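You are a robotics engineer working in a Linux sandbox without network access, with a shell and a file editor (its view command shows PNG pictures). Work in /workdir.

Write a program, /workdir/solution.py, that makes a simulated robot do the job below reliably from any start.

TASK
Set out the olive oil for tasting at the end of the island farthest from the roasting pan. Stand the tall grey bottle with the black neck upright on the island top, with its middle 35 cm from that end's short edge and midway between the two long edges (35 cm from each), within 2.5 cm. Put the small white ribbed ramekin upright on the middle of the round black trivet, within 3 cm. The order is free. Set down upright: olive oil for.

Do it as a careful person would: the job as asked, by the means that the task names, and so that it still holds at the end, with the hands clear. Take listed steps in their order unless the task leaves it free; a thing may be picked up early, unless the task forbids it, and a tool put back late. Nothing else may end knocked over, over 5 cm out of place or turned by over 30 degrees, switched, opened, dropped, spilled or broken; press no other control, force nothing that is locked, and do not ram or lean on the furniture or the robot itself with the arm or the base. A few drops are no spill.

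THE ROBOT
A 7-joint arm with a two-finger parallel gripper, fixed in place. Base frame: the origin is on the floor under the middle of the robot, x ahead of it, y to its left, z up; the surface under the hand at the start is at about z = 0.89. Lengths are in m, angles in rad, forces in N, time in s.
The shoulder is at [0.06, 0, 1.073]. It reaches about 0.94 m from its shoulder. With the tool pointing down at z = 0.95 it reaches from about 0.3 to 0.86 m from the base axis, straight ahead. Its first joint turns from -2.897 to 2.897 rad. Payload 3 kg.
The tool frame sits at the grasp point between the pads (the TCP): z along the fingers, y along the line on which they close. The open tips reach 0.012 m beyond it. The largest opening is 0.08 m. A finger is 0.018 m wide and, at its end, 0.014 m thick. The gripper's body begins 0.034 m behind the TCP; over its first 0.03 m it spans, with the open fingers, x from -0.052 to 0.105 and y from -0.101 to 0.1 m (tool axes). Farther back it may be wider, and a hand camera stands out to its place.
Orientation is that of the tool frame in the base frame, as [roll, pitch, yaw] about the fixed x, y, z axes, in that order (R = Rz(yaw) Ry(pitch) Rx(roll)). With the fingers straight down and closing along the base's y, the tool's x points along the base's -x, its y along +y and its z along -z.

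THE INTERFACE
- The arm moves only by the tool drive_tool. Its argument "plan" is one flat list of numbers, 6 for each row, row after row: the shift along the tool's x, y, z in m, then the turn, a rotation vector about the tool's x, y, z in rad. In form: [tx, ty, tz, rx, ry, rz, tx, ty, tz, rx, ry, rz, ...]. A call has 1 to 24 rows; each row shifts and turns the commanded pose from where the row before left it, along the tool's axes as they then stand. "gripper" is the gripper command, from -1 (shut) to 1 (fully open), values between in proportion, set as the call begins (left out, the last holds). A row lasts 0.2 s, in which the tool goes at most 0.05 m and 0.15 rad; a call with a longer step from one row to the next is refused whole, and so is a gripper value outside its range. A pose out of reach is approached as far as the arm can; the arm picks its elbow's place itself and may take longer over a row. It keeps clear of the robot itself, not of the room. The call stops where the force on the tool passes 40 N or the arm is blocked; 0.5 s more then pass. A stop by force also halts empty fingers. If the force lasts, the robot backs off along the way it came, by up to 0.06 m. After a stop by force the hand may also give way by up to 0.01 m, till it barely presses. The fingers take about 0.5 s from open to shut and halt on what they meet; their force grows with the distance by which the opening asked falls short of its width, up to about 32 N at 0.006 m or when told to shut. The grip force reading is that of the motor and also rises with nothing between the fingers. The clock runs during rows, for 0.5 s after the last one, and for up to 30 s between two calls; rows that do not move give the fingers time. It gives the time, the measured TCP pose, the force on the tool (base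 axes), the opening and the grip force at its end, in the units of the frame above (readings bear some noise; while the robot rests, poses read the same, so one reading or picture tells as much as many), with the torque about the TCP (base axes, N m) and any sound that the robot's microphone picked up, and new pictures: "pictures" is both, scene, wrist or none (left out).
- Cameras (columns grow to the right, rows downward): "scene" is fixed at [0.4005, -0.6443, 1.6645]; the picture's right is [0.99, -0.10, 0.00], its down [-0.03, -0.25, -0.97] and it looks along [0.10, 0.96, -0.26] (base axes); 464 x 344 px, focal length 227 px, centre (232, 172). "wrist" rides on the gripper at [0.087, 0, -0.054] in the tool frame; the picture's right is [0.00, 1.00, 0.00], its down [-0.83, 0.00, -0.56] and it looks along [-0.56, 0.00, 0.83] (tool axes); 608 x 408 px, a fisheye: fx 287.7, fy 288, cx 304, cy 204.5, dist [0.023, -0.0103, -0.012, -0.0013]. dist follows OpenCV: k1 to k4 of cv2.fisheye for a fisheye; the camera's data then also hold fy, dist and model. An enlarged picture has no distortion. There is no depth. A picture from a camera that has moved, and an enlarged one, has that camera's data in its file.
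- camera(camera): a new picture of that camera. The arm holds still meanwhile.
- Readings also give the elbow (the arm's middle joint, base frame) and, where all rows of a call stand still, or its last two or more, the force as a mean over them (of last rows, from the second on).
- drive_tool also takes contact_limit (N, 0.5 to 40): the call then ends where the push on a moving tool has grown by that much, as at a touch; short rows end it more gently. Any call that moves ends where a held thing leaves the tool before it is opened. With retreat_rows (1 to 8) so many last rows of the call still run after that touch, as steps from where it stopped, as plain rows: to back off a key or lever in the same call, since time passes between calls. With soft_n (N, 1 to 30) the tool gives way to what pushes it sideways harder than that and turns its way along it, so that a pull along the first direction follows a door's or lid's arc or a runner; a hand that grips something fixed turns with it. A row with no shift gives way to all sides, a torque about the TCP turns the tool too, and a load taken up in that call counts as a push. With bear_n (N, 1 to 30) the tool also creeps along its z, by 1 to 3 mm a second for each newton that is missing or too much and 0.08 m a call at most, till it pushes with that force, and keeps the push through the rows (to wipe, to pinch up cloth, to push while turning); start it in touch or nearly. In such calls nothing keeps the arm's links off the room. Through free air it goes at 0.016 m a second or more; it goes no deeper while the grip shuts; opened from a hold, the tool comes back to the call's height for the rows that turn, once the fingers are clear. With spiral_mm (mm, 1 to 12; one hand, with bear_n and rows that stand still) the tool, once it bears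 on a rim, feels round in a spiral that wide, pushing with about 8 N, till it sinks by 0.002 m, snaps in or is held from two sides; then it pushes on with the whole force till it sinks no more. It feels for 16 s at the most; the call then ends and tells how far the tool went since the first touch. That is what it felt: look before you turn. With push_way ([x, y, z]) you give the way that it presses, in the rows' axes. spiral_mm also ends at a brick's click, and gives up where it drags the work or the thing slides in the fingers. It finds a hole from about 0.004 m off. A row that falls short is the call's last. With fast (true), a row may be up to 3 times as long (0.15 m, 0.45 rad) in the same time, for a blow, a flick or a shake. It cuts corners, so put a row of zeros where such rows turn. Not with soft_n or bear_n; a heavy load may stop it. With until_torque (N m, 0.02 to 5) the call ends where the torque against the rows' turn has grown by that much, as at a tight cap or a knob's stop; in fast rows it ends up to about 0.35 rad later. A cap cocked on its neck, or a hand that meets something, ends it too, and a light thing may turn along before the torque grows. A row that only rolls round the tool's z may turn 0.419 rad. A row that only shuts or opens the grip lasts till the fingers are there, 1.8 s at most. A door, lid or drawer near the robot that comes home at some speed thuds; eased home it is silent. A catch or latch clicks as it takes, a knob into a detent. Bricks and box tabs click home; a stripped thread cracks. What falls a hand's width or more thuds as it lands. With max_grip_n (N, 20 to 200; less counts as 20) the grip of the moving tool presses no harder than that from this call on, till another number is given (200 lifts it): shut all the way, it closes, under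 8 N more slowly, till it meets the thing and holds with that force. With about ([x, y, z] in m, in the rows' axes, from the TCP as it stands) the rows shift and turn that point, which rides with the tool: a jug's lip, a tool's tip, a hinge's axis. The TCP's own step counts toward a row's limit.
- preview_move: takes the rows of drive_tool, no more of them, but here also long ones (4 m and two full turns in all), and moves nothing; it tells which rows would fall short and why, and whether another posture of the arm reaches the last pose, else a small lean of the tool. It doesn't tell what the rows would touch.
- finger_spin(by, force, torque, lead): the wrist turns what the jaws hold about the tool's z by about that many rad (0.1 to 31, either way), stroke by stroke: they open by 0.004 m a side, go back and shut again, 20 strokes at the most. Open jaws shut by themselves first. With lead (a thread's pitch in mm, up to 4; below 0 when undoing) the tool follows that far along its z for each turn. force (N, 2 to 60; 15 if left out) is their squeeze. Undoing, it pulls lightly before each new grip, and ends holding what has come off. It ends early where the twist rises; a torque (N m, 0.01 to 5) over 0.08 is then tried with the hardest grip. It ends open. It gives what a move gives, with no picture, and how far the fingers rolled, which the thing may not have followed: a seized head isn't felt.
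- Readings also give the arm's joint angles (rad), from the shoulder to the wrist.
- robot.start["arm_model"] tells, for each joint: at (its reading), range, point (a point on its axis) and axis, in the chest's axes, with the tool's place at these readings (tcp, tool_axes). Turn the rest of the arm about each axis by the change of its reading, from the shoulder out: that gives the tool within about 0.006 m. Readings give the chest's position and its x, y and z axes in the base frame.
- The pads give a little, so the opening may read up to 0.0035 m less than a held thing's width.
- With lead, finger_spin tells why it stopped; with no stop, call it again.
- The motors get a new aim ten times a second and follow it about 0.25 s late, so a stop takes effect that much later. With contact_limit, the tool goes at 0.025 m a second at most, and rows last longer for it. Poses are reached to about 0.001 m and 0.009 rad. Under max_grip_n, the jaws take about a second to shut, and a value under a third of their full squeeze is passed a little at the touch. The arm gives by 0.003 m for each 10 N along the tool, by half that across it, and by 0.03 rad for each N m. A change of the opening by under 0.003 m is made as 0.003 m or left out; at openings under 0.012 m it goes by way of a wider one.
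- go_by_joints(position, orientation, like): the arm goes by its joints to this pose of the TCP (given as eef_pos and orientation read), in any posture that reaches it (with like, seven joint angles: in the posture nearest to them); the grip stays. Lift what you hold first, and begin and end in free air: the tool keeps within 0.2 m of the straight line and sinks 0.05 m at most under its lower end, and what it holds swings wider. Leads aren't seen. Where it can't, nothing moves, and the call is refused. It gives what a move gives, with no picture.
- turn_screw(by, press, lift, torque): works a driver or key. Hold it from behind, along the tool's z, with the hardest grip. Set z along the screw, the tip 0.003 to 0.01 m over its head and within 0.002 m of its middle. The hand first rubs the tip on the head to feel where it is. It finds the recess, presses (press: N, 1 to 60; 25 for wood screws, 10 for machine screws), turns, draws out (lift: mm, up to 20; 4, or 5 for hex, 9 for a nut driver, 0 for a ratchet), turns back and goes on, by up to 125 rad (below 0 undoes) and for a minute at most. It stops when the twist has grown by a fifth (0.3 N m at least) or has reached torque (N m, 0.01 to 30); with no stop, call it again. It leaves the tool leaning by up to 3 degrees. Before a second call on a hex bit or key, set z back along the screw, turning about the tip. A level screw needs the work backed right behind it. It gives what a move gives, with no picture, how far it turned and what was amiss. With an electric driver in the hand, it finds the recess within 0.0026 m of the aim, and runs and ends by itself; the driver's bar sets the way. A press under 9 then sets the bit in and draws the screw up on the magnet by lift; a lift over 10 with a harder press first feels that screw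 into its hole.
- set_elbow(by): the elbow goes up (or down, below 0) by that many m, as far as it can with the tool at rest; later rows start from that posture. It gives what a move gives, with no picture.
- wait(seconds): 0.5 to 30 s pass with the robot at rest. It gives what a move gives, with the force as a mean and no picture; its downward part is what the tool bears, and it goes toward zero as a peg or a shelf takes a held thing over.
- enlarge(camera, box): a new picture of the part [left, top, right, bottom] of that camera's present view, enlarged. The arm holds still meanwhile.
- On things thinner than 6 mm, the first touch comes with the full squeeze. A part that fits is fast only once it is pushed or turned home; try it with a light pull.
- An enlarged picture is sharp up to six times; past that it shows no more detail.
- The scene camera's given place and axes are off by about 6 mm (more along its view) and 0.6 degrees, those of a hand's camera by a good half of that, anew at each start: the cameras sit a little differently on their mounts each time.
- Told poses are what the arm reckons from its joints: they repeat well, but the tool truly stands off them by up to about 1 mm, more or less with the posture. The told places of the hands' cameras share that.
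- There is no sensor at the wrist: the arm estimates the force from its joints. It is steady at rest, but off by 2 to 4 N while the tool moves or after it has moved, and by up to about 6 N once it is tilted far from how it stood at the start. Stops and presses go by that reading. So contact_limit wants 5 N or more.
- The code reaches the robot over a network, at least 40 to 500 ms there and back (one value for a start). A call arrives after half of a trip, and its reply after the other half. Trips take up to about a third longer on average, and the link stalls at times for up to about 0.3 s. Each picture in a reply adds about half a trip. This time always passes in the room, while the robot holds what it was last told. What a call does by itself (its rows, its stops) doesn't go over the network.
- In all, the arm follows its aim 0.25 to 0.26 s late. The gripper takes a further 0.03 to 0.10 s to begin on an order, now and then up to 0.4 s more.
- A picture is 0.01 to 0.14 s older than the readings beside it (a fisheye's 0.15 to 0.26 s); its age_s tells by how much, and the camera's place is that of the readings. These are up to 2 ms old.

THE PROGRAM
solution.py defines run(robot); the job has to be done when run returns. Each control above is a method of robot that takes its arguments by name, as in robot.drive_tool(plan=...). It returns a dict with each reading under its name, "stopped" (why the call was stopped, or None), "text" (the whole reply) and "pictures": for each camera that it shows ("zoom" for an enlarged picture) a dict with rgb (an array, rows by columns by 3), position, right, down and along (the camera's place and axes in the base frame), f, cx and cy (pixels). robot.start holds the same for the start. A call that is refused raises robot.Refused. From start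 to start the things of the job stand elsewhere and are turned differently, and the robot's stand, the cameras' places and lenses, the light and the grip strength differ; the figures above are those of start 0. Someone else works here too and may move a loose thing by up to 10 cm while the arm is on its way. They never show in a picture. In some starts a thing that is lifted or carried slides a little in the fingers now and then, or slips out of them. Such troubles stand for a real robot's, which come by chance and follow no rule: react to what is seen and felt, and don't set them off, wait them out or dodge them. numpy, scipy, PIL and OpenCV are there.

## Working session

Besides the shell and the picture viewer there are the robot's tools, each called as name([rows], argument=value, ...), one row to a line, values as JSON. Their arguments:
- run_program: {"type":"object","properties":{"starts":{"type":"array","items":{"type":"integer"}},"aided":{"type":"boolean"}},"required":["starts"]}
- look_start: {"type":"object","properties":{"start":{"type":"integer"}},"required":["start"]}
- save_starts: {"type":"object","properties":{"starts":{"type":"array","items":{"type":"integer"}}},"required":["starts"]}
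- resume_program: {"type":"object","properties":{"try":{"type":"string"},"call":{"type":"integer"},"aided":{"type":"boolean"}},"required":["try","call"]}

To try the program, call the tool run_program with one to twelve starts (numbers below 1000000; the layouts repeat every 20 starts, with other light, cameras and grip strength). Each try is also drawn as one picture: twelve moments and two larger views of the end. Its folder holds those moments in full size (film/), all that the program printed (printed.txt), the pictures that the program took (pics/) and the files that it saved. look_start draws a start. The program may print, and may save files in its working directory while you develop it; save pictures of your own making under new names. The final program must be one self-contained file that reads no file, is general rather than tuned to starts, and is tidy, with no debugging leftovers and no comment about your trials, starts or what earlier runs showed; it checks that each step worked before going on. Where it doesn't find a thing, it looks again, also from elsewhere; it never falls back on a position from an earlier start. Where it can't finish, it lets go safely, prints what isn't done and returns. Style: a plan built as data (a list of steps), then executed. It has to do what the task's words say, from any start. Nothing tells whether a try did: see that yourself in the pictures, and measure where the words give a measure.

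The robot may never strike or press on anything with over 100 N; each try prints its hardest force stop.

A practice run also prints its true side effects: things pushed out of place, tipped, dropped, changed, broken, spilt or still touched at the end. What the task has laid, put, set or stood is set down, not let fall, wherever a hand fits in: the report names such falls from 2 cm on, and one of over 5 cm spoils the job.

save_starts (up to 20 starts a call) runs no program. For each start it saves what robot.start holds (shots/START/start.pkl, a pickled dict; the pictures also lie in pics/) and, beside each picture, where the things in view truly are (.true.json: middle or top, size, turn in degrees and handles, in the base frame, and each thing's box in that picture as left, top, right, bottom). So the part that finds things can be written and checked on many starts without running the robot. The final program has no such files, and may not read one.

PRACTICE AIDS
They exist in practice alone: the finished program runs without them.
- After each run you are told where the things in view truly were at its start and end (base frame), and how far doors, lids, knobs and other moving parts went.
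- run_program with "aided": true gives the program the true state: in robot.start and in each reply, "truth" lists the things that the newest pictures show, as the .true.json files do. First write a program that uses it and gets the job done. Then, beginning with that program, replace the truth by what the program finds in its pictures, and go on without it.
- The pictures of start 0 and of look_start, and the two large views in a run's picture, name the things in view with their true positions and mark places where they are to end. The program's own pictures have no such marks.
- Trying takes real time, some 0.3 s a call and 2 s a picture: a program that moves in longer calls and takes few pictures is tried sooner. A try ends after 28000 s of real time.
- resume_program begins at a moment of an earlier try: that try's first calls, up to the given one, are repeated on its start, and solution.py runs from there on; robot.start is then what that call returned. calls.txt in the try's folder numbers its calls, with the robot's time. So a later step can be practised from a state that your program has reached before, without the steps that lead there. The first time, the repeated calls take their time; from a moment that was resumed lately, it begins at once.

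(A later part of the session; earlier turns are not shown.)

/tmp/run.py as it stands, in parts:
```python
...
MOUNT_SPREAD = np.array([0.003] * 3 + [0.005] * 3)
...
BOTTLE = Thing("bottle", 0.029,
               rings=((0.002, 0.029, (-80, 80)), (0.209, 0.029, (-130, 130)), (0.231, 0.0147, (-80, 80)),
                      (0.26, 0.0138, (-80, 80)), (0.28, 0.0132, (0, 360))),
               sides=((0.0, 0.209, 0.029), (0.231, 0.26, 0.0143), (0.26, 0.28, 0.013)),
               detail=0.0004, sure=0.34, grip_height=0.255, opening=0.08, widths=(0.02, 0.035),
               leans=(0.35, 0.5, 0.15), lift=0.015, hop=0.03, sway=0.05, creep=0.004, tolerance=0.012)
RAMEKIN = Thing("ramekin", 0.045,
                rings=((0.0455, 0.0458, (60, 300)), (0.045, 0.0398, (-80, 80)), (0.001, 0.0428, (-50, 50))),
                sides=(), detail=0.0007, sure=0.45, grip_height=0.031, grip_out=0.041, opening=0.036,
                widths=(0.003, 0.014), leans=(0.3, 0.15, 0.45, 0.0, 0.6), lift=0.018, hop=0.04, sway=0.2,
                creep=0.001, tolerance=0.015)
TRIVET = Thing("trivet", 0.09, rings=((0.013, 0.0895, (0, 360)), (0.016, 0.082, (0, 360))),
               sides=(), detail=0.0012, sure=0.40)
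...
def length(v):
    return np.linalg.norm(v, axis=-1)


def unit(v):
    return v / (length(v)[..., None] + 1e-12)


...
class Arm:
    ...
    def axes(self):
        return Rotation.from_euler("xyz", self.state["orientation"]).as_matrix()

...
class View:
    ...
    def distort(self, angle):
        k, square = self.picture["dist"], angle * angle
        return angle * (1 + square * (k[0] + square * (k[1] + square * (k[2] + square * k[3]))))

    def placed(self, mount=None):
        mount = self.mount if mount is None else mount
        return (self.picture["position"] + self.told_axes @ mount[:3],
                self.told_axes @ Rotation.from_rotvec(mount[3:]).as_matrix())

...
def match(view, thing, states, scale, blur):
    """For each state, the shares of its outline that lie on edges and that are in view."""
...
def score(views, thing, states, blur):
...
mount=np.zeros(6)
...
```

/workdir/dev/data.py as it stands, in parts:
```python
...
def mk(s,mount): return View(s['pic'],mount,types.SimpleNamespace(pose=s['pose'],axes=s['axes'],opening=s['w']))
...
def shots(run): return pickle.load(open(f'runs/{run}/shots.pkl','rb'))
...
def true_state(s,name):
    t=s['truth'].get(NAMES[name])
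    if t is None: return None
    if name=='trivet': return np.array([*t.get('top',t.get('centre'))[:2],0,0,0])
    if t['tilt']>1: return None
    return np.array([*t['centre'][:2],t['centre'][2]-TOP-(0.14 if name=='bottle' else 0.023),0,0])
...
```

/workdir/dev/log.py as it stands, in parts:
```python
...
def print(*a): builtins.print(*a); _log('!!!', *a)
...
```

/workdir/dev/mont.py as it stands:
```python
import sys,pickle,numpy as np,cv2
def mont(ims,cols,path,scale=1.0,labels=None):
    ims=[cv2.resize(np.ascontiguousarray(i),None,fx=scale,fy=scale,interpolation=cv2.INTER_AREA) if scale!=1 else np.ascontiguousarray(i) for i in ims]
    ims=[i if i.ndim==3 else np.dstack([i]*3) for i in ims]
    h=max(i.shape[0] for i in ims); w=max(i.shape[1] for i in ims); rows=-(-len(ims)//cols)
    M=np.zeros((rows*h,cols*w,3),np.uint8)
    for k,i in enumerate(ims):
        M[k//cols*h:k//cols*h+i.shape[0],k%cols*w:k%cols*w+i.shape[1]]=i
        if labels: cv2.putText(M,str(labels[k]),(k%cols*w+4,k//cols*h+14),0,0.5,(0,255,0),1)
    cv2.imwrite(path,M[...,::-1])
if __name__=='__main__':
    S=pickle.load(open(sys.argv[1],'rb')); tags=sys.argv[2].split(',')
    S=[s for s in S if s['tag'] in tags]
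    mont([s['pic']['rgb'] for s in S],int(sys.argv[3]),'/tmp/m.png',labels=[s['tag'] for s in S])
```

View /tmp/m.png

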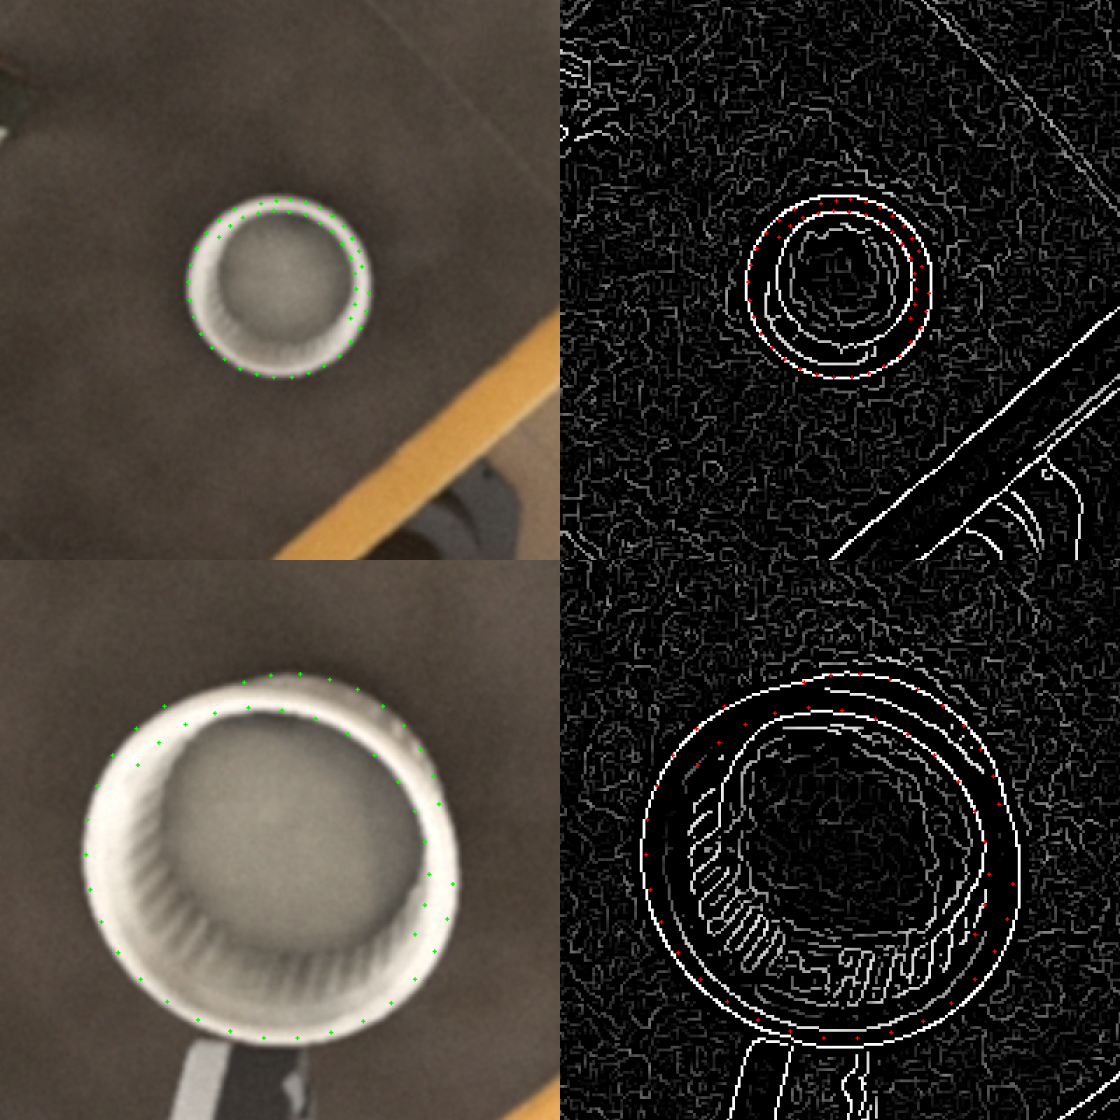

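```bash
cd /workdir && cp solution.py dev/clean_v1.py && cat dev/part1.py dev/part2.py dev/log.py > solution.py && cat dev/brief.sh
```

```text
#!/bin/bash
# prints the log around setbacks
sed -e 's/(array(//; s/]), /] /; s/stopped in row \([0-9]*\): \(.\{40\}\).*/stop r\1 \2/' runs/$1/log.txt | cut -c1-190 | grep -B${2:-2} -A${3:-9} '!!! [a-z]'
```

run_program(starts=[21,23,25,26,28,35], aided=true)

```text
start 21: the program ran to its end; ended at 174 s after 132 calls; force stops 0; side effects: none; picture: runs/010_start21/film.png
truly, at the start (base frame, m): olive oil bottle middle [0.1, 0.599, 1.03], turned 167.0 degrees; island near end top [0.32, 0.76, 0.89], turned -90.0 degrees; ramekin middle [0.337, 0.393, 0.913], turned 55.0 degrees; trivet top [0.644, 0.464, 0.908], turned 63.0 degrees
truly, at the end (base frame, m): olive oil bottle middle [0.251, 0.658, 1.03], turned 169.0 degrees; island near end top [0.32, 0.76, 0.89], turned -90.0 degrees; ramekin middle [0.644, 0.465, 0.931], turned 49.0 degrees; trivet top [0.644, 0.464, 0.908], turned 63.0 degrees
truly, parts that move: dial turns from 0 (shut) to 355 (open) degrees: 0 at the start, 0 to 0 on the way, 0 at the end; kitchen scale tare button slides from 0 (shut) to 2 (open) mm: -0 at the start, -0 to -0 on the way, -0 at the end; towel drawer slides from 0 (shut) to 400 (open) mm: 0 at the start, 0 to 0 on the way, 0 at the end; cutlery drawer slides from 0 (shut) to 400 (open) mm: 0 at the start, 0 to 0 on the way, 0 at the end
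carry ramekin: it has shifted in the fingers
Done: the bottle at its place on the island.
Done: the ramekin on the middle of the trivet.

start 23: the program ran to its end; ended at 281 s after 193 calls; force stops 0; side effects: none; picture: runs/010_start23/film.png
truly, at the start (base frame, m): olive oil bottle middle [0.022, 0.5, 1.03], turned -86.0 degrees; island near end top [0.42, 0.76, 0.89], turned -90.0 degrees; ramekin middle [0.429, 0.428, 0.913], turned -88.0 degrees; trivet top [0.687, 0.429, 0.908], turned -51.0 degrees
truly, at the end (base frame, m): olive oil bottle middle [0.35, 0.661, 1.03], turned -95.0 degrees; island near end top [0.42, 0.76, 0.89], turned -90.0 degrees; ramekin middle [0.679, 0.428, 0.931], turned -96.0 degrees; trivet top [0.687, 0.429, 0.908], turned -51.0 degrees
truly, parts that move: dial turns from 0 (shut) to 355 (open) degrees: 0 at the start, 0 to 0 on the way, 0 at the end; kitchen scale tare button slides from 0 (shut) to 2 (open) mm: -0 at the start, -0 to -0 on the way, -0 at the end
carry bottle: it has shifted in the fingers
approach ramekin: it has been moved
carry ramekin: it has slipped out of the fingers
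carry ramekin: it has shifted in the fingers
carry ramekin: it has shifted in the fingers
Done: the bottle at its place on the island.
Done: the ramekin on the middle of the trivet.

start 25: the program ran to its end; ended at 210 s after 171 calls; force stops 0; side effects: none; picture: runs/010_start25/film.png
truly, at the start (base frame, m): olive oil bottle middle [0.205, 0.564, 1.03], turned 78.0 degrees; island near end top [0.32, 0.76, 0.89], turned -90.0 degrees; ramekin middle [0.294, 0.371, 0.913], turned -45.0 degrees; trivet top [0.764, 0.516, 0.908], turned 116.0 degrees
truly, at the end (base frame, m): olive oil bottle middle [0.25, 0.663, 1.03], turned 76.0 degrees; island near end top [0.32, 0.76, 0.89], turned -90.0 degrees; ramekin middle [0.766, 0.522, 0.931], turned -44.0 degrees; trivet top [0.764, 0.516, 0.908], turned 116.0 degrees
truly, parts that move: dial turns from 0 (shut) to 355 (open) degrees: 0 at the start, 0 to 0 on the way, 0 at the end; kitchen scale tare button slides from 0 (shut) to 2 (open) mm: -0 at the start, -0 to -0 on the way, -0 at the end; towel drawer slides from 0 (shut) to 400 (open) mm: 0 at the start, 0 to 0 on the way, 0 at the end; cutlery drawer slides from 0 (shut) to 400 (open) mm: 0 at the start, 0 to 0 on the way, 0 at the end
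carry ramekin: it has shifted in the fingers
carry ramekin: it has shifted in the fingers
lift ramekin: it has shifted in the fingers
Done: the bottle at its place on the island.
Done: the ramekin on the middle of the trivet.

start 26: the program ran to its end; ended at 736 s after 567 calls; force stops 0; side effects: none; picture: runs/010_start26/film.png
truly, at the start (base frame, m): olive oil bottle middle [-0.001, 0.585, 1.03], turned -71.0 degrees; island near end top [0.37, 0.81, 0.89], turned -90.0 degrees; ramekin middle [0.349, 0.515, 0.913], turned -176.0 degrees; trivet top [0.655, 0.466, 0.908], turned 146.0 degrees
truly, at the end (base frame, m): olive oil bottle middle [0.296, 0.71, 1.03], turned -82.0 degrees; island near end top [0.37, 0.81, 0.89], turned -90.0 degrees; ramekin middle [0.349, 0.515, 0.913], turned -176.0 degrees; trivet top [0.655, 0.466, 0.908], turned 146.0 degrees; trivet middle [0.655, 0.466, 0.899], turned 146.0 degrees; towel drawer middle [0.304, 0.577, 0.721], slid to 0.0 (shut 0.0, open 0.4); tongs middle [0.494, 0.813, 0.905], turned -94.0 degrees; wooden spoon middle [0.59, 0.82, 0.898], turned -82.0 degrees; dial middle [0.05, 0.71, 0.938], turned to 0.0 degrees (shut 0.0, open 355.0); kitchen timer middle [0.05, 0.71, 0.907], turned -10.0 degrees
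truly, parts that move: dial turns from 0 (shut) to 355 (open) degrees: 0 at the start, 0 to 0 on the way, 0 at the end; kitchen scale tare button slides from 0 (shut) to 2 (open) mm: -0 at the start, -0 to -0 on the way, -0 at the end; towel drawer slides from 0 (shut) to 400 (open) mm: 0 at the start, 0 to 0 on the way, 0 at the end
approach bottle: the bottle isn't to be seen where it was
approach bottle: the bottle isn't to be seen where it was
approach bottle: the bottle isn't to be seen where it was
approach bottle: the bottle isn't to be seen where it was
approach bottle: the bottle isn't to be seen where it was
approach ramekin: the ramekin isn't to be seen where it was
approach ramekin: the ramekin isn't to be seen where it was
approach ramekin: the ramekin isn't to be seen where it was
approach ramekin: the ramekin isn't to be seen where it was
approach ramekin: the ramekin isn't to be seen where it was
approach ramekin: the ramekin isn't to be seen where it was
approach ramekin: the ramekin isn't to be seen where it was
approach ramekin: the ramekin isn't to be seen where it was
approach ramekin: the ramekin isn't to be seen where it was
approach ramekin: the ramekin isn't to be seen where it was
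approach ramekin: the ramekin isn't to be seen where it was
approach ramekin: the ramekin isn't to be seen where it was
approach ramekin: the ramekin isn't to be seen where it was
approach ramekin: the ramekin isn't to be seen where it was
approach ramekin: the ramekin isn't to be seen where it was
Done: the bottle at its place on the island.
Not done: the ramekin on the middle of the trivet.

start 28: the program ran to its end; ended at 210 s after 165 calls; force stops 0; side effects: none; picture: runs/010_start28/film.png
truly, at the start (base frame, m): olive oil bottle middle [0.154, 0.625, 1.03], turned 59.0 degrees; island near end top [0.37, 0.76, 0.89], turned -90.0 degrees; ramekin middle [0.294, 0.507, 0.913], turned -134.0 degrees; trivet top [0.546, 0.459, 0.908], turned -64.0 degrees; dial middle [0.05, 0.66, 0.938], turned to 0.0 degrees (shut 0.0, open 355.0); kitchen timer middle [0.05, 0.66, 0.907], turned -10.0 degrees
truly, at the end (base frame, m): olive oil bottle middle [0.302, 0.662, 1.03], turned 64.0 degrees; island near end top [0.37, 0.76, 0.89], turned -90.0 degrees; ramekin middle [0.547, 0.458, 0.931], turned -142.0 degrees; trivet top [0.546, 0.459, 0.908], turned -64.0 degrees
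truly, parts that move: dial turns from 0 (shut) to 355 (open) degrees: 0 at the start, 0 to 0 on the way, 0 at the end; kitchen scale tare button slides from 0 (shut) to 2 (open) mm: -0 at the start, -0 to -0 on the way, -0 at the end; towel drawer slides from 0 (shut) to 400 (open) mm: 0 at the start, 0 to 0 on the way, 0 at the end; cutlery drawer slides from 0 (shut) to 400 (open) mm: 0 at the start, 0 to 0 on the way, 0 at the end
lift bottle: it has shifted in the fingers
lift bottle: it has shifted in the fingers
carry ramekin: it has shifted in the fingers
Done: the bottle at its place on the island.
Done: the ramekin on the middle of the trivet.

start 35: the program ran to its end; ended at 134 s after 127 calls; force stops 0; side effects: none; picture: runs/010_start35/film.png
truly, at the start (base frame, m): olive oil bottle middle [0.258, 0.372, 1.03], turned -1.0 degrees; island near end top [0.37, 0.71, 0.89], turned -90.0 degrees; ramekin middle [0.393, 0.421, 0.913], turned 88.0 degrees; trivet top [0.714, 0.384, 0.908], turned 129.0 degrees
truly, at the end (base frame, m): olive oil bottle middle [0.302, 0.613, 1.03], turned 6.0 degrees; island near end top [0.37, 0.71, 0.89], turned -90.0 degrees; ramekin middle [0.71, 0.383, 0.931], turned 79.0 degrees; trivet top [0.714, 0.384, 0.908], turned 129.0 degrees
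truly, parts that move: dial turns from 0 (shut) to 355 (open) degrees: 0 at the start, 0 to 0 on the way, 0 at the end; kitchen scale tare button slides from 0 (shut) to 2 (open) mm: -0 at the start, -0 to -0 on the way, -0 at the end; towel drawer slides from 0 (shut) to 400 (open) mm: 0 at the start, 0 to 0 on the way, 0 at the end; cutlery drawer slides from 0 (shut) to 400 (open) mm: 0 at the start, 0 to 0 on the way, 0 at the end
Done: the bottle at its place on the island.
Done: the ramekin on the middle of the trivet.
```

```bash
cd /workdir && sed -e 's/(array(//; s/]), /] /' runs/010_start26/log.txt | cut -c1-170 | head -24; for r in 21 23 25 28; do echo "######## $r"; bash dev/brief.sh 010_start$r 2 0; done
```

```text
== find_island t 0.0 [ 0.289  0.309  1.263  0.001 -0.   ]
== find_things t 22.7 [0.224 0.493 1.36  4.391 0.454]
   #4 search trivet 5 [0.655 0.467 0.    0.    0.   ] q 0.44 true [0.655, 0.466] None, 0.0)
   #4 search ramekin 5 [0.348 0.514 0.    0.    0.   ] q 0.71 true [0.349, 0.515] 0, 0.0)
   #4 search bottle 5 [-0.006  0.58   0.     0.     0.   ] q 0.33 true [-0.001,  0.585] 0, 0.0)
   #5 search bottle 3 [-0.004  0.581  0.     0.     0.   ] q 0.33 true [-0.001,  0.585] 0, 0.0)
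   #6 search bottle 3 [-0.004  0.582  0.     0.     0.   ] q 0.36 true [-0.001,  0.585] 0, 0.0)
   island Island(end=array([-0.053,  0.705] angle=np.float64(0.009483630413338901)) goal [0.297 0.709]
== approach_b t 41.4 [0.374 0.414 1.32  2.521 0.298]
   #7 search bottle 1 [-0.002  0.583  0.     0.     0.   ] q 0.34 true [-0.001,  0.585] 0, 0.0)
!!! approach bottle: the bottle isn't to be seen where it was
== find_things t 50.0 [-0.004  0.582  1.255  4.581  0.351]
   #10 search trivet 3 [0.654 0.467 0.    0.    0.   ] q 0.43 true [0.655, 0.466] None, 0.0)
   #10 search ramekin 3 [0.348 0.513 0.    0.    0.   ] q 0.70 true [0.349, 0.515] 0, 0.0)
   #10 search bottle 3 [-0.006  0.579  0.     0.     0.   ] q 0.36 true [-0.001,  0.585] 0, 0.0)
   island Island(end=array([-0.053,  0.705] angle=np.float64(0.009483630413338901)) goal [0.297 0.709]
== approach_b t 73.8 [0.225 0.494 1.361 4.39  0.449]
   #11 search bottle 1 [-0.002  0.583  0.     0.     0.   ] q 0.34 true [-0.001,  0.585] 0, 0.0)
!!! approach bottle: the bottle isn't to be seen where it was
== find_things t 81.9 [-0.006  0.579  1.255  4.582  0.349]
   #14 search trivet 3 [0.654 0.467 0.    0.    0.   ] q 0.43 true [0.655, 0.466] None, 0.0)
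   #14 search ramekin 3 [0.348 0.514 0.    0.    0.   ] q 0.69 true [0.349, 0.515] 0, 0.0)
   #14 search bottle 3 [-0.007  0.579  0.     0.     0.   ] q 0.37 true [-0.001,  0.585] 0, 0.0)
   island Island(end=array([-0.053,  0.705] angle=np.float64(0.009483630413338901)) goal [0.297 0.709]
######## 21
   #30 held [ 0.538  0.438  0.027 -0.026  0.013] slide 0.004 q 0.57 w 0.0067 F [-2.2, -1.4, -1.5] true [0.536, 0.44 ] 4, 0.026)
   #31 held [ 0.573  0.446  0.019  0.01  -0.002] slide 0.014 q 0.59 w 0.0067 F [-1.6, 0.2, 0.4] true [0.571, 0.448] 2, 0.017)
!!! carry ramekin: it has shifted in the fingers
######## 23
   #10 held [0.039 0.503 0.012 0.004 0.001] slide 0.003 q 0.61 w 0.0275 F [-2.3, 0.1, -5.9] true [0.039, 0.502] 0, 0.014)
   #11 held [0.058 0.503 0.006 0.005 0.007] slide 0.009 q 0.63 w 0.0273 F [-2.2, -1.0, -5.2] true [0.058, 0.503] 0, 0.008)
!!! carry bottle: it has shifted in the fingers
--
   #36 search ramekin 1 [0.431 0.427 0.    0.    0.   ] q 0.60 true [0.429, 0.428] 0, 0.0)
   #37 search ramekin 1 [0.413 0.499 0.    0.    0.   ] q 0.59 true [0.41 , 0.502] 0, 0.0)
!!! approach ramekin: it has been moved
--
   #45 held [ 0.447  0.487  0.015 -0.031  0.055] slide 0.000 q 0.60 w 0.005 F [-0.2, 0.4, 0.0] true [0.443, 0.49 ] 4, 0.011)
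   move short [0.5   0.451 0.952 3.836 0.298] to [0.501 0.451 0.953 3.829 0.3  ] stop r8 the held thing left the tool; the comman
!!! carry ramekin: it has slipped out of the fingers
--
   #56 held [ 0.612  0.446  0.026  0.023 -0.011] slide 0.007 q 0.49 w 0.0053 F [-1.7, -1.8, -0.9] true [0.609, 0.447] 4, 0.024)
   #57 held [ 0.646  0.436  0.026  0.018 -0.015] slide 0.007 q 0.52 w 0.0053 F [-1.0, -1.2, -1.6] true [0.644, 0.437] 4, 0.024)
!!! carry ramekin: it has shifted in the fingers
--
   #66 held [ 0.664  0.431  0.025  0.001 -0.001] slide 0.006 q 0.53 w 0.0055 F [-1.8, -0.1, -1.3] true [0.661, 0.432] 4, 0.023)
   #67 held [ 0.682  0.427  0.025  0.028 -0.018] slide 0.008 q 0.53 w 0.0055 F [-1.9, -0.4, 0.1] true [0.68 , 0.428] 4, 0.024)
!!! carry ramekin: it has shifted in the fingers
######## 25
   #23 held [ 0.322  0.4    0.014 -0.046 -0.008] slide 0.004 q 0.66 w 0.0059 F [-1.4, 0.0, -5.1] true [0.321, 0.401] 4, 0.012)
   #24 held [ 0.359  0.409  0.006 -0.071  0.003] slide 0.010 q 0.60 w 0.0059 F [-1.2, -0.3, -4.9] true [0.358, 0.411] 4, 0.01)
!!! carry ramekin: it has shifted in the fingers
--
   #40 held [ 0.629  0.477  0.029 -0.029  0.079] slide 0.001 q 0.64 w 0.0063 F [-1.2, 0.2, -5.0] true [0.628, 0.481] 5, 0.024)
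   #41 held [ 0.662  0.487  0.02  -0.058  0.015] slide 0.010 q 0.55 w 0.0063 F [-1.6, 0.3, -5.0] true [0.662, 0.489] 5, 0.024)
!!! carry ramekin: it has shifted in the fingers
--
== lift_r t 152.6 [0.741 0.465 0.94  3.554 0.599]
   #49 held [0.725 0.5   0.019 0.004 0.013] slide 0.013 q 0.64 w 0.0063 F [0.5, -0.5, -2.7] true [0.725, 0.504] 0, 0.018)
!!! lift ramekin: it has shifted in the fingers
######## 28
== lift_b t 45.3 [0.155 0.624 1.145 4.321 0.349]
   #9 held [ 0.154  0.625 -0.     0.001 -0.008] slide 0.016 q 0.51 w 0.0273 F [-2.0, 0.7, 1.4] true [0.154, 0.625] 0, 0.0)
!!! lift bottle: it has shifted in the fingers
--
== lift_b t 65.4 [0.154 0.623 1.145 4.328 0.351]
   #17 held [ 0.155  0.624  0.003  0.001 -0.003] slide 0.011 q 0.53 w 0.0276 F [0.2, 0.7, -1.6] true [0.154, 0.624] 0, 0.001)
!!! lift bottle: it has shifted in the fingers
--
   #43 held [ 0.393  0.483  0.029 -0.102  0.026] slide -0.000 q 0.60 w 0.0053 F [-1.9, -0.1, -2.1] true [0.389, 0.485] 7, 0.02)
   #44 held [ 0.434  0.48   0.018 -0.126 -0.042] slide 0.011 q 0.58 w 0.0059 F [-0.1, -0.1, -1.8] true [0.43, 0.48] 9, 0.008)
!!! carry ramekin: it has shifted in the fingers
```

```bash
cd /workdir && nproc && cat > /tmp/t.py <<'EOF'
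from scipy.optimize import minimize
from multiprocessing import Pool
cv2.setNumThreads(1)
TH={'bottle':BOTTLE,'ramekin':RAMEKIN,'trivet':TRIVET}
def job(run):
    S=shots(run); m0=S[-1]['mount'].copy(); mount=m0.copy()
    items=[];seen=set()
    for k,s in enumerate(S):
        if not s['tag'].startswith(('find','appr','grasp','release','review')) : continue
        if s['w']<0.0345: continue
        key=tuple(np.round(s['pose']*20).astype(int))
        if key in seen: continue
        seen.add(key)
        v=mk(s,mount)
        for n,th in TH.items():
            t=true_state(s,n)
            if t is not None and match(v,th,t[None],1,2.5)[1,0]>0.6: items.append((v,th,t[None]))
    def f(x,blur):
        mount[:]=x*MOUNT_SPREAD
        return -np.mean([score([v],th,t,blur)[0] for v,th,t in items])
    x=m0/MOUNT_SPREAD*0
    for blur in (3.0,1.6): x=minimize(f,x,args=(blur,),method='Powell',options=dict(xtol=0.03,ftol=1e-3)).x
    return run,len(items),m0*1000,-f(m0/MOUNT_SPREAD,1.6),x*MOUNT_SPREAD*1000,-f(x,1.6),-f(0*x,1.6)
R=[f.split('/')[1] for f in sorted(glob.glob('runs/0[01]*_start*/shots.pkl')) if f[5:8]>='006']
np.set_printoptions(precision=1)
with Pool(4) as p:
    for r in p.imap(job,R): print('%s n%d fitted'%r[:2],r[2],'%.2f'%r[3],'best',r[4],'%.2f told %.2f'%r[5:],flush=True)
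EOF
cat dev/part1.py dev/part2.py dev/data.py /tmp/t.py > /tmp/run.py && time python /tmp/run.py
```

```text
2
006_start10 n32 fitted [  2.6  -2.4  -0.7  -8.9 -10.6   2. ] 0.51 best [ 0.6 -1.9 -2.4 -7.7 -6.5  0.5] 0.55 told 0.50
006_start11 n41 fitted [ 2.5  0.4 -2.  -3.7 -5.1 -1.3] 0.48 best [ 1.3 -0.9 -1.5 -4.  -3.5 -1.5] 0.52 told 0.50
007_start12 n33 fitted [ 0.3  1.2 -2.8  1.8 -1.  -5.8] 0.57 best [ 0.5  1.3 -3.8  2.9 -0.1 -4. ] 0.58 told 0.51
007_start13 n34 fitted [  0.1  -0.8   2.9 -10.3   1.4  -4.4] 0.48 best [-0.1  0.8  5.  -5.6  0.6  0.5] 0.52 told 0.39
007_start14 n37 fitted [-0.2 -0.4  6.2 -0.5 -2.7  0.8] 0.52 best [-2.4  0.3  8.4  2.9  1.2 -0.6] 0.57 told 0.41
007_start16 n25 fitted [ 3.4 -1.7 -0.8 -4.9  4.4  3.6] 0.48 best [ 1.3 -1.3 -1.7 -6.5  4.6  2.7] 0.58 told 0.43
007_start17 n31 fitted [ 2.   0.4  4.1 -1.   3.4 -0.6] 0.53 best [ 2.1  0.5  2.8  0.5  4.8 -0.3] 0.55 told 0.42
007_start18 n44 fitted [ 2.1 -4.  -4.1  2.8  0.4 -0.5] 0.53 best [ 1.4 -4.8 -4.4  2.7  1.3  3.9] 0.56 told 0.31
007_start2 n43 fitted [ 3.2 -1.9 -1.9 -3.  -0.9 -0.1] 0.49 best [ 3.8 -3.1 -2.6 -3.2 -0.4 -0.2] 0.54 told 0.34
007_start9 n29 fitted [ 5.9 -1.1 -0.5  2.5  4.9  5.7] 0.50 best [ 3.8 -3.6  0.2 -1.2  7.7  2.5] 0.56 told 0.28
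008_start0 n35 fitted [ 3.3 -1.2 -2.9 -0.6 -4.  -2.8] 0.51 best [ 1.2 -0.9 -4.4 -0.2  0.2 -2.4] 0.55 told 0.47
008_start16 n39 fitted [ 3.5 -1.9 -2.8 -4.3  1.1  8.2] 0.51 best [ 1.6 -1.4 -1.7 -5.8  3.7  2.5] 0.57 told 0.40
008_start17 n40 fitted [ 2.6  1.4  3.3  0.1  2.7 -1.8] 0.51 best [ 2.   0.1  2.8 -1.1  3.9 -0.9] 0.52 told 0.43
008_start19 n45 fitted [-0.9  4.7 -0.7  1.4 -4.2 -2.7] 0.46 best [-3.7  3.2 -0.5 -1.1 -1.1 -4. ] 0.52 told 0.36
010_start21 n35 fitted [ 6.3 -0.2 -1.4  3.9 -2.4  4.4] 0.53 best [ 4.1 -0.6 -3.5  2.2  1.6  1.2] 0.59 told 0.37
010_start23 n55 fitted [ 1.  -2.7  4.5 -8.9 -6.2 13.3] 0.46 best [-0.6 -0.8  1.6 -5.7 -1.3  7.8] 0.58 told 0.52
010_start25 n48 fitted [ 2.9  1.5  4.5  4.4 -5.7  2.2] 0.49 best [ 0.8  0.4  4.2  3.  -3.1  0.2] 0.54 told 0.48
010_start26 n36 fitted [ -1.7   3.8  -7.9  -3.3   0.4 -12.6] 0.37 best [-0.6  0.9 -3.7 -3.2 -2.8 -0.3] 0.48 told 0.40
010_start28 n46 fitted [ 0.4  0.5  1.1 -2.4 -5.5 -1.5] 0.49 best [-1.9  0.3  1.4 -1.4 -1.4 -5. ] 0.54 told 0.44
010_start35 n35 fitted [ 1.6 -3.5 -1.5 -3.3 -9.   2. ] 0.53 best [-0.8 -3.5 -3.2 -3.9 -4.7 -2.6] 0.59 told 0.45
real	1m13.411s
user	2m17.402s
sys	0m3.498s
```

```bash
cd /workdir && cat > /tmp/t.py <<'EOF'
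ims=[]
for run,k in (('010_start26',0),('010_start26',3),('010_start23',1),('007_start9',2),('007_start14',4),('010_start35',0)):
    s=shots(run)[k]; ims.append(s['pic']['rgb'][255:408,130:480]); print(run,s['w'],s['pic']['f'],s['pic']['dist'], s['axes'].T@(s['pic']['position']-s['pose'][:3]), s['axes'].T@s['pic']['along'],s['axes'].T@s['pic']['right'])
ims=[cv2.resize(i,None,fx=2.2,fy=2.2,interpolation=cv2.INTER_CUBIC) for i in ims]
mont(ims,2,'/tmp/m.png')
EOF
cat dev/part1.py dev/part2.py dev/data.py /tmp/t.py > /tmp/run.py && python /tmp/run.py
```

```text
010_start26 0.08 287.7 [ 0.023 -0.01  -0.012 -0.001] [ 0.086 -0.001 -0.053] [-0.563  0.001  0.827] [-0.     1.    -0.001]
010_start26 0.08 287.7 [ 0.023 -0.01  -0.012 -0.001] [ 0.086  0.001 -0.053] [-0.562  0.     0.827] [-0.  1. -0.]
010_start23 0.08 287.7 [ 0.023 -0.01  -0.012 -0.001] [ 0.087 -0.001 -0.052] [-0.558 -0.     0.83 ] [-0.002  1.    -0.001]
007_start9 0.0799 287.7 [ 0.023 -0.01  -0.012 -0.001] [ 0.087  0.001 -0.053] [-0.562  0.001  0.827] [ 0.     1.    -0.001]
007_start14 0.0799 287.7 [ 0.023 -0.01  -0.012 -0.001] [ 0.086  0.001 -0.053] [-0.562 -0.001  0.827] [-0.001  1.     0.001]
010_start35 0.08 287.7 [ 0.023 -0.01  -0.012 -0.001] [ 0.087 -0.    -0.053] [-0.563  0.     0.827] [-0.001  1.    -0.001]
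```

View /tmp/m.png

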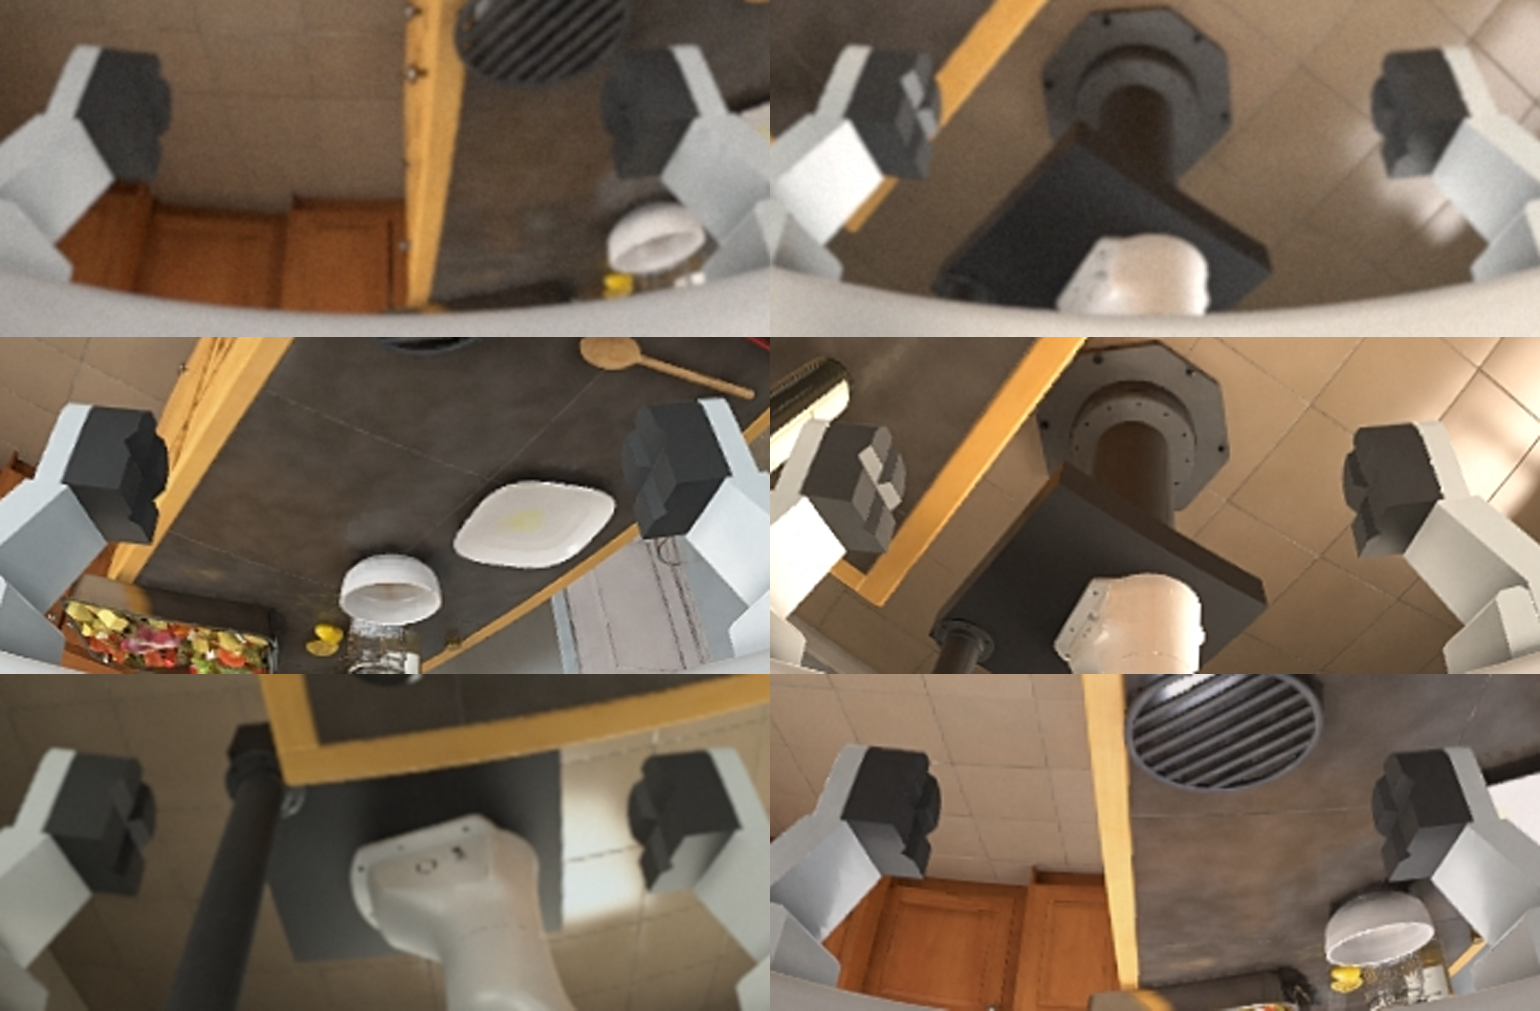

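```bash
cd /workdir && cat > /tmp/t.py <<'EOF'
from scipy.optimize import minimize
from multiprocessing import Pool
cv2.setNumThreads(1)
TH={'bottle':BOTTLE,'ramekin':RAMEKIN,'trivet':TRIVET}
def job(run):
    S=shots(run); m0=S[-1]['mount'].copy(); mount=m0.copy()
    items=[];seen=set()
    for k,s in enumerate(S):
        if not s['tag'].startswith(('find','appr','grasp','release','review')) : continue
        if s['w']<0.0345: continue
        key=tuple(np.round(s['pose']*20).astype(int))
        if key in seen: continue
        seen.add(key)
        v=mk(s,mount)
        for n,th in TH.items():
            t=true_state(s,n)
            if t is not None and match(v,th,t[None],1,2.5)[1,0]>0.6: items.append((v,th,t[None]))
    # decorrelated directions: shifts that keep a point at 0.3 m in place, and plain turns
    B=np.eye(6)*MOUNT_SPREAD; B[0,4]=-0.003/0.3; B[1,3]=0.003/0.3
    def f(x,blur):
        mount[:]=x@B
        return -np.mean([score([v],th,t,blur)[0] for v,th,t in items])
    x=np.zeros(6)
    for blur in (3.0,1.6): x=minimize(f,x,args=(blur,),method='Powell',options=dict(xtol=0.02,ftol=3e-4)).x
    return run,x@B,-f(x,1.6)
R=[f.split('/')[1] for f in sorted(glob.glob('runs/0[01]*_start*/shots.pkl')) if f[5:8]>='006']
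with Pool(2) as p: out={r[0]:r[1:] for r in p.imap(job,R)}
pickle.dump(out,open('dev/best_mounts.pkl','wb'))
# zoom on the right finger, with a pixel grid
ims=[]
for run,k in (('010_start35',0),('007_start12',0)):
    s=shots(run)[k]; v=mk(s,out[run][0]); im=cv2.resize(s['pic']['rgb'][275:365,395:475],None,fx=9,fy=9,interpolation=cv2.INTER_CUBIC)
    for x in range(400,475,10): cv2.line(im,((x-395)*9+4,0),((x-395)*9+4,810),(0,255,0),1); cv2.putText(im,str(x),((x-395)*9+6,12),0,0.45,(0,255,0))
    for y in range(280,365,10): cv2.line(im,(0,(y-275)*9+4),(720,(y-275)*9+4),(0,255,0),1); cv2.putText(im,str(y),(0,(y-275)*9),0,0.45,(0,255,0))
    ims.append(im); print(run,out[run])
mont(ims,2,'/tmp/m.png')
EOF
cat dev/part1.py dev/part2.py dev/data.py /tmp/t.py > /tmp/run.py && time python /tmp/run.py
```

```text
010_start35 (array([-0.001, -0.003, -0.003, -0.004, -0.005, -0.002]), np.float32(0.58566797))
007_start12 (array([ 0.001,  0.002, -0.004,  0.004, -0.   , -0.004]), np.float32(0.5802665))
real	1m26.413s
user	2m39.877s
sys	0m3.017s
```

View /tmp/m.png

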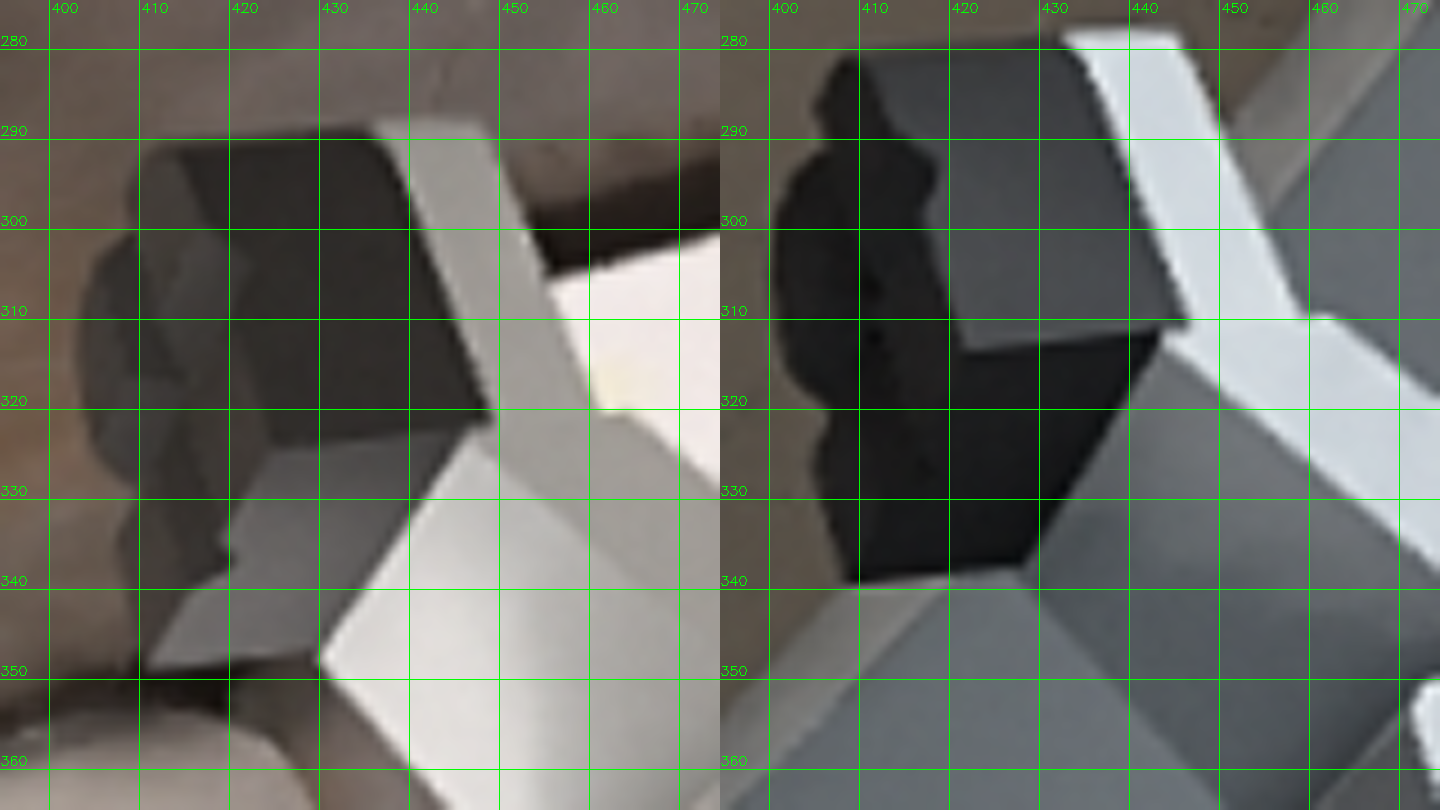

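```bash
cd /workdir && cat > /tmp/t.py <<'EOF'
B=pickle.load(open('dev/best_mounts.pkl','rb'))
for run,px in (('010_start35',[(436,288.5),(449,321.5),(446.7,322),(430,348)]),('007_start12',[(433,279),(446.3,310.5),(443.7,311.5),(428,337.5)])):
    S=shots(run); out=[]
    for s in S[:5]:
        v=mk(s,B[run][0]); pos,axes=v.placed()
        flat=(np.array(px)-v.middle)/v.focal; angles=np.linspace(0,1.3,200); a=np.interp(length(flat),v.distort(angles),angles)[:,None]
        rays=np.hstack([unit(flat)*np.sin(a),np.cos(a)])@axes.T@s['axes']; o=(pos-s['pose'][:3])@s['axes']
        P=o+rays*((np.array([0.009,0.009,0.009,-0.009])-o[0])/rays[:,0])[:,None]; out.append(P)
    print(run,(np.mean(out,0)*1000).round(1).tolist(),np.std(out,0).max()*1000)
EOF
cat dev/part1.py dev/part2.py dev/data.py /tmp/t.py > /tmp/run.py && python /tmp/run.py
```

```text
010_start35 [[9.0, 49.1, 9.8], [9.0, 49.4, -5.6], [9.0, 48.4, -5.6], [-9.0, 48.1, -6.2]] 0.5504926098311942
007_start12 [[9.0, 49.1, 9.1], [9.0, 49.5, -5.7], [9.0, 48.4, -6.0], [-9.0, 48.6, -5.7]] 0.9734373321748296
```

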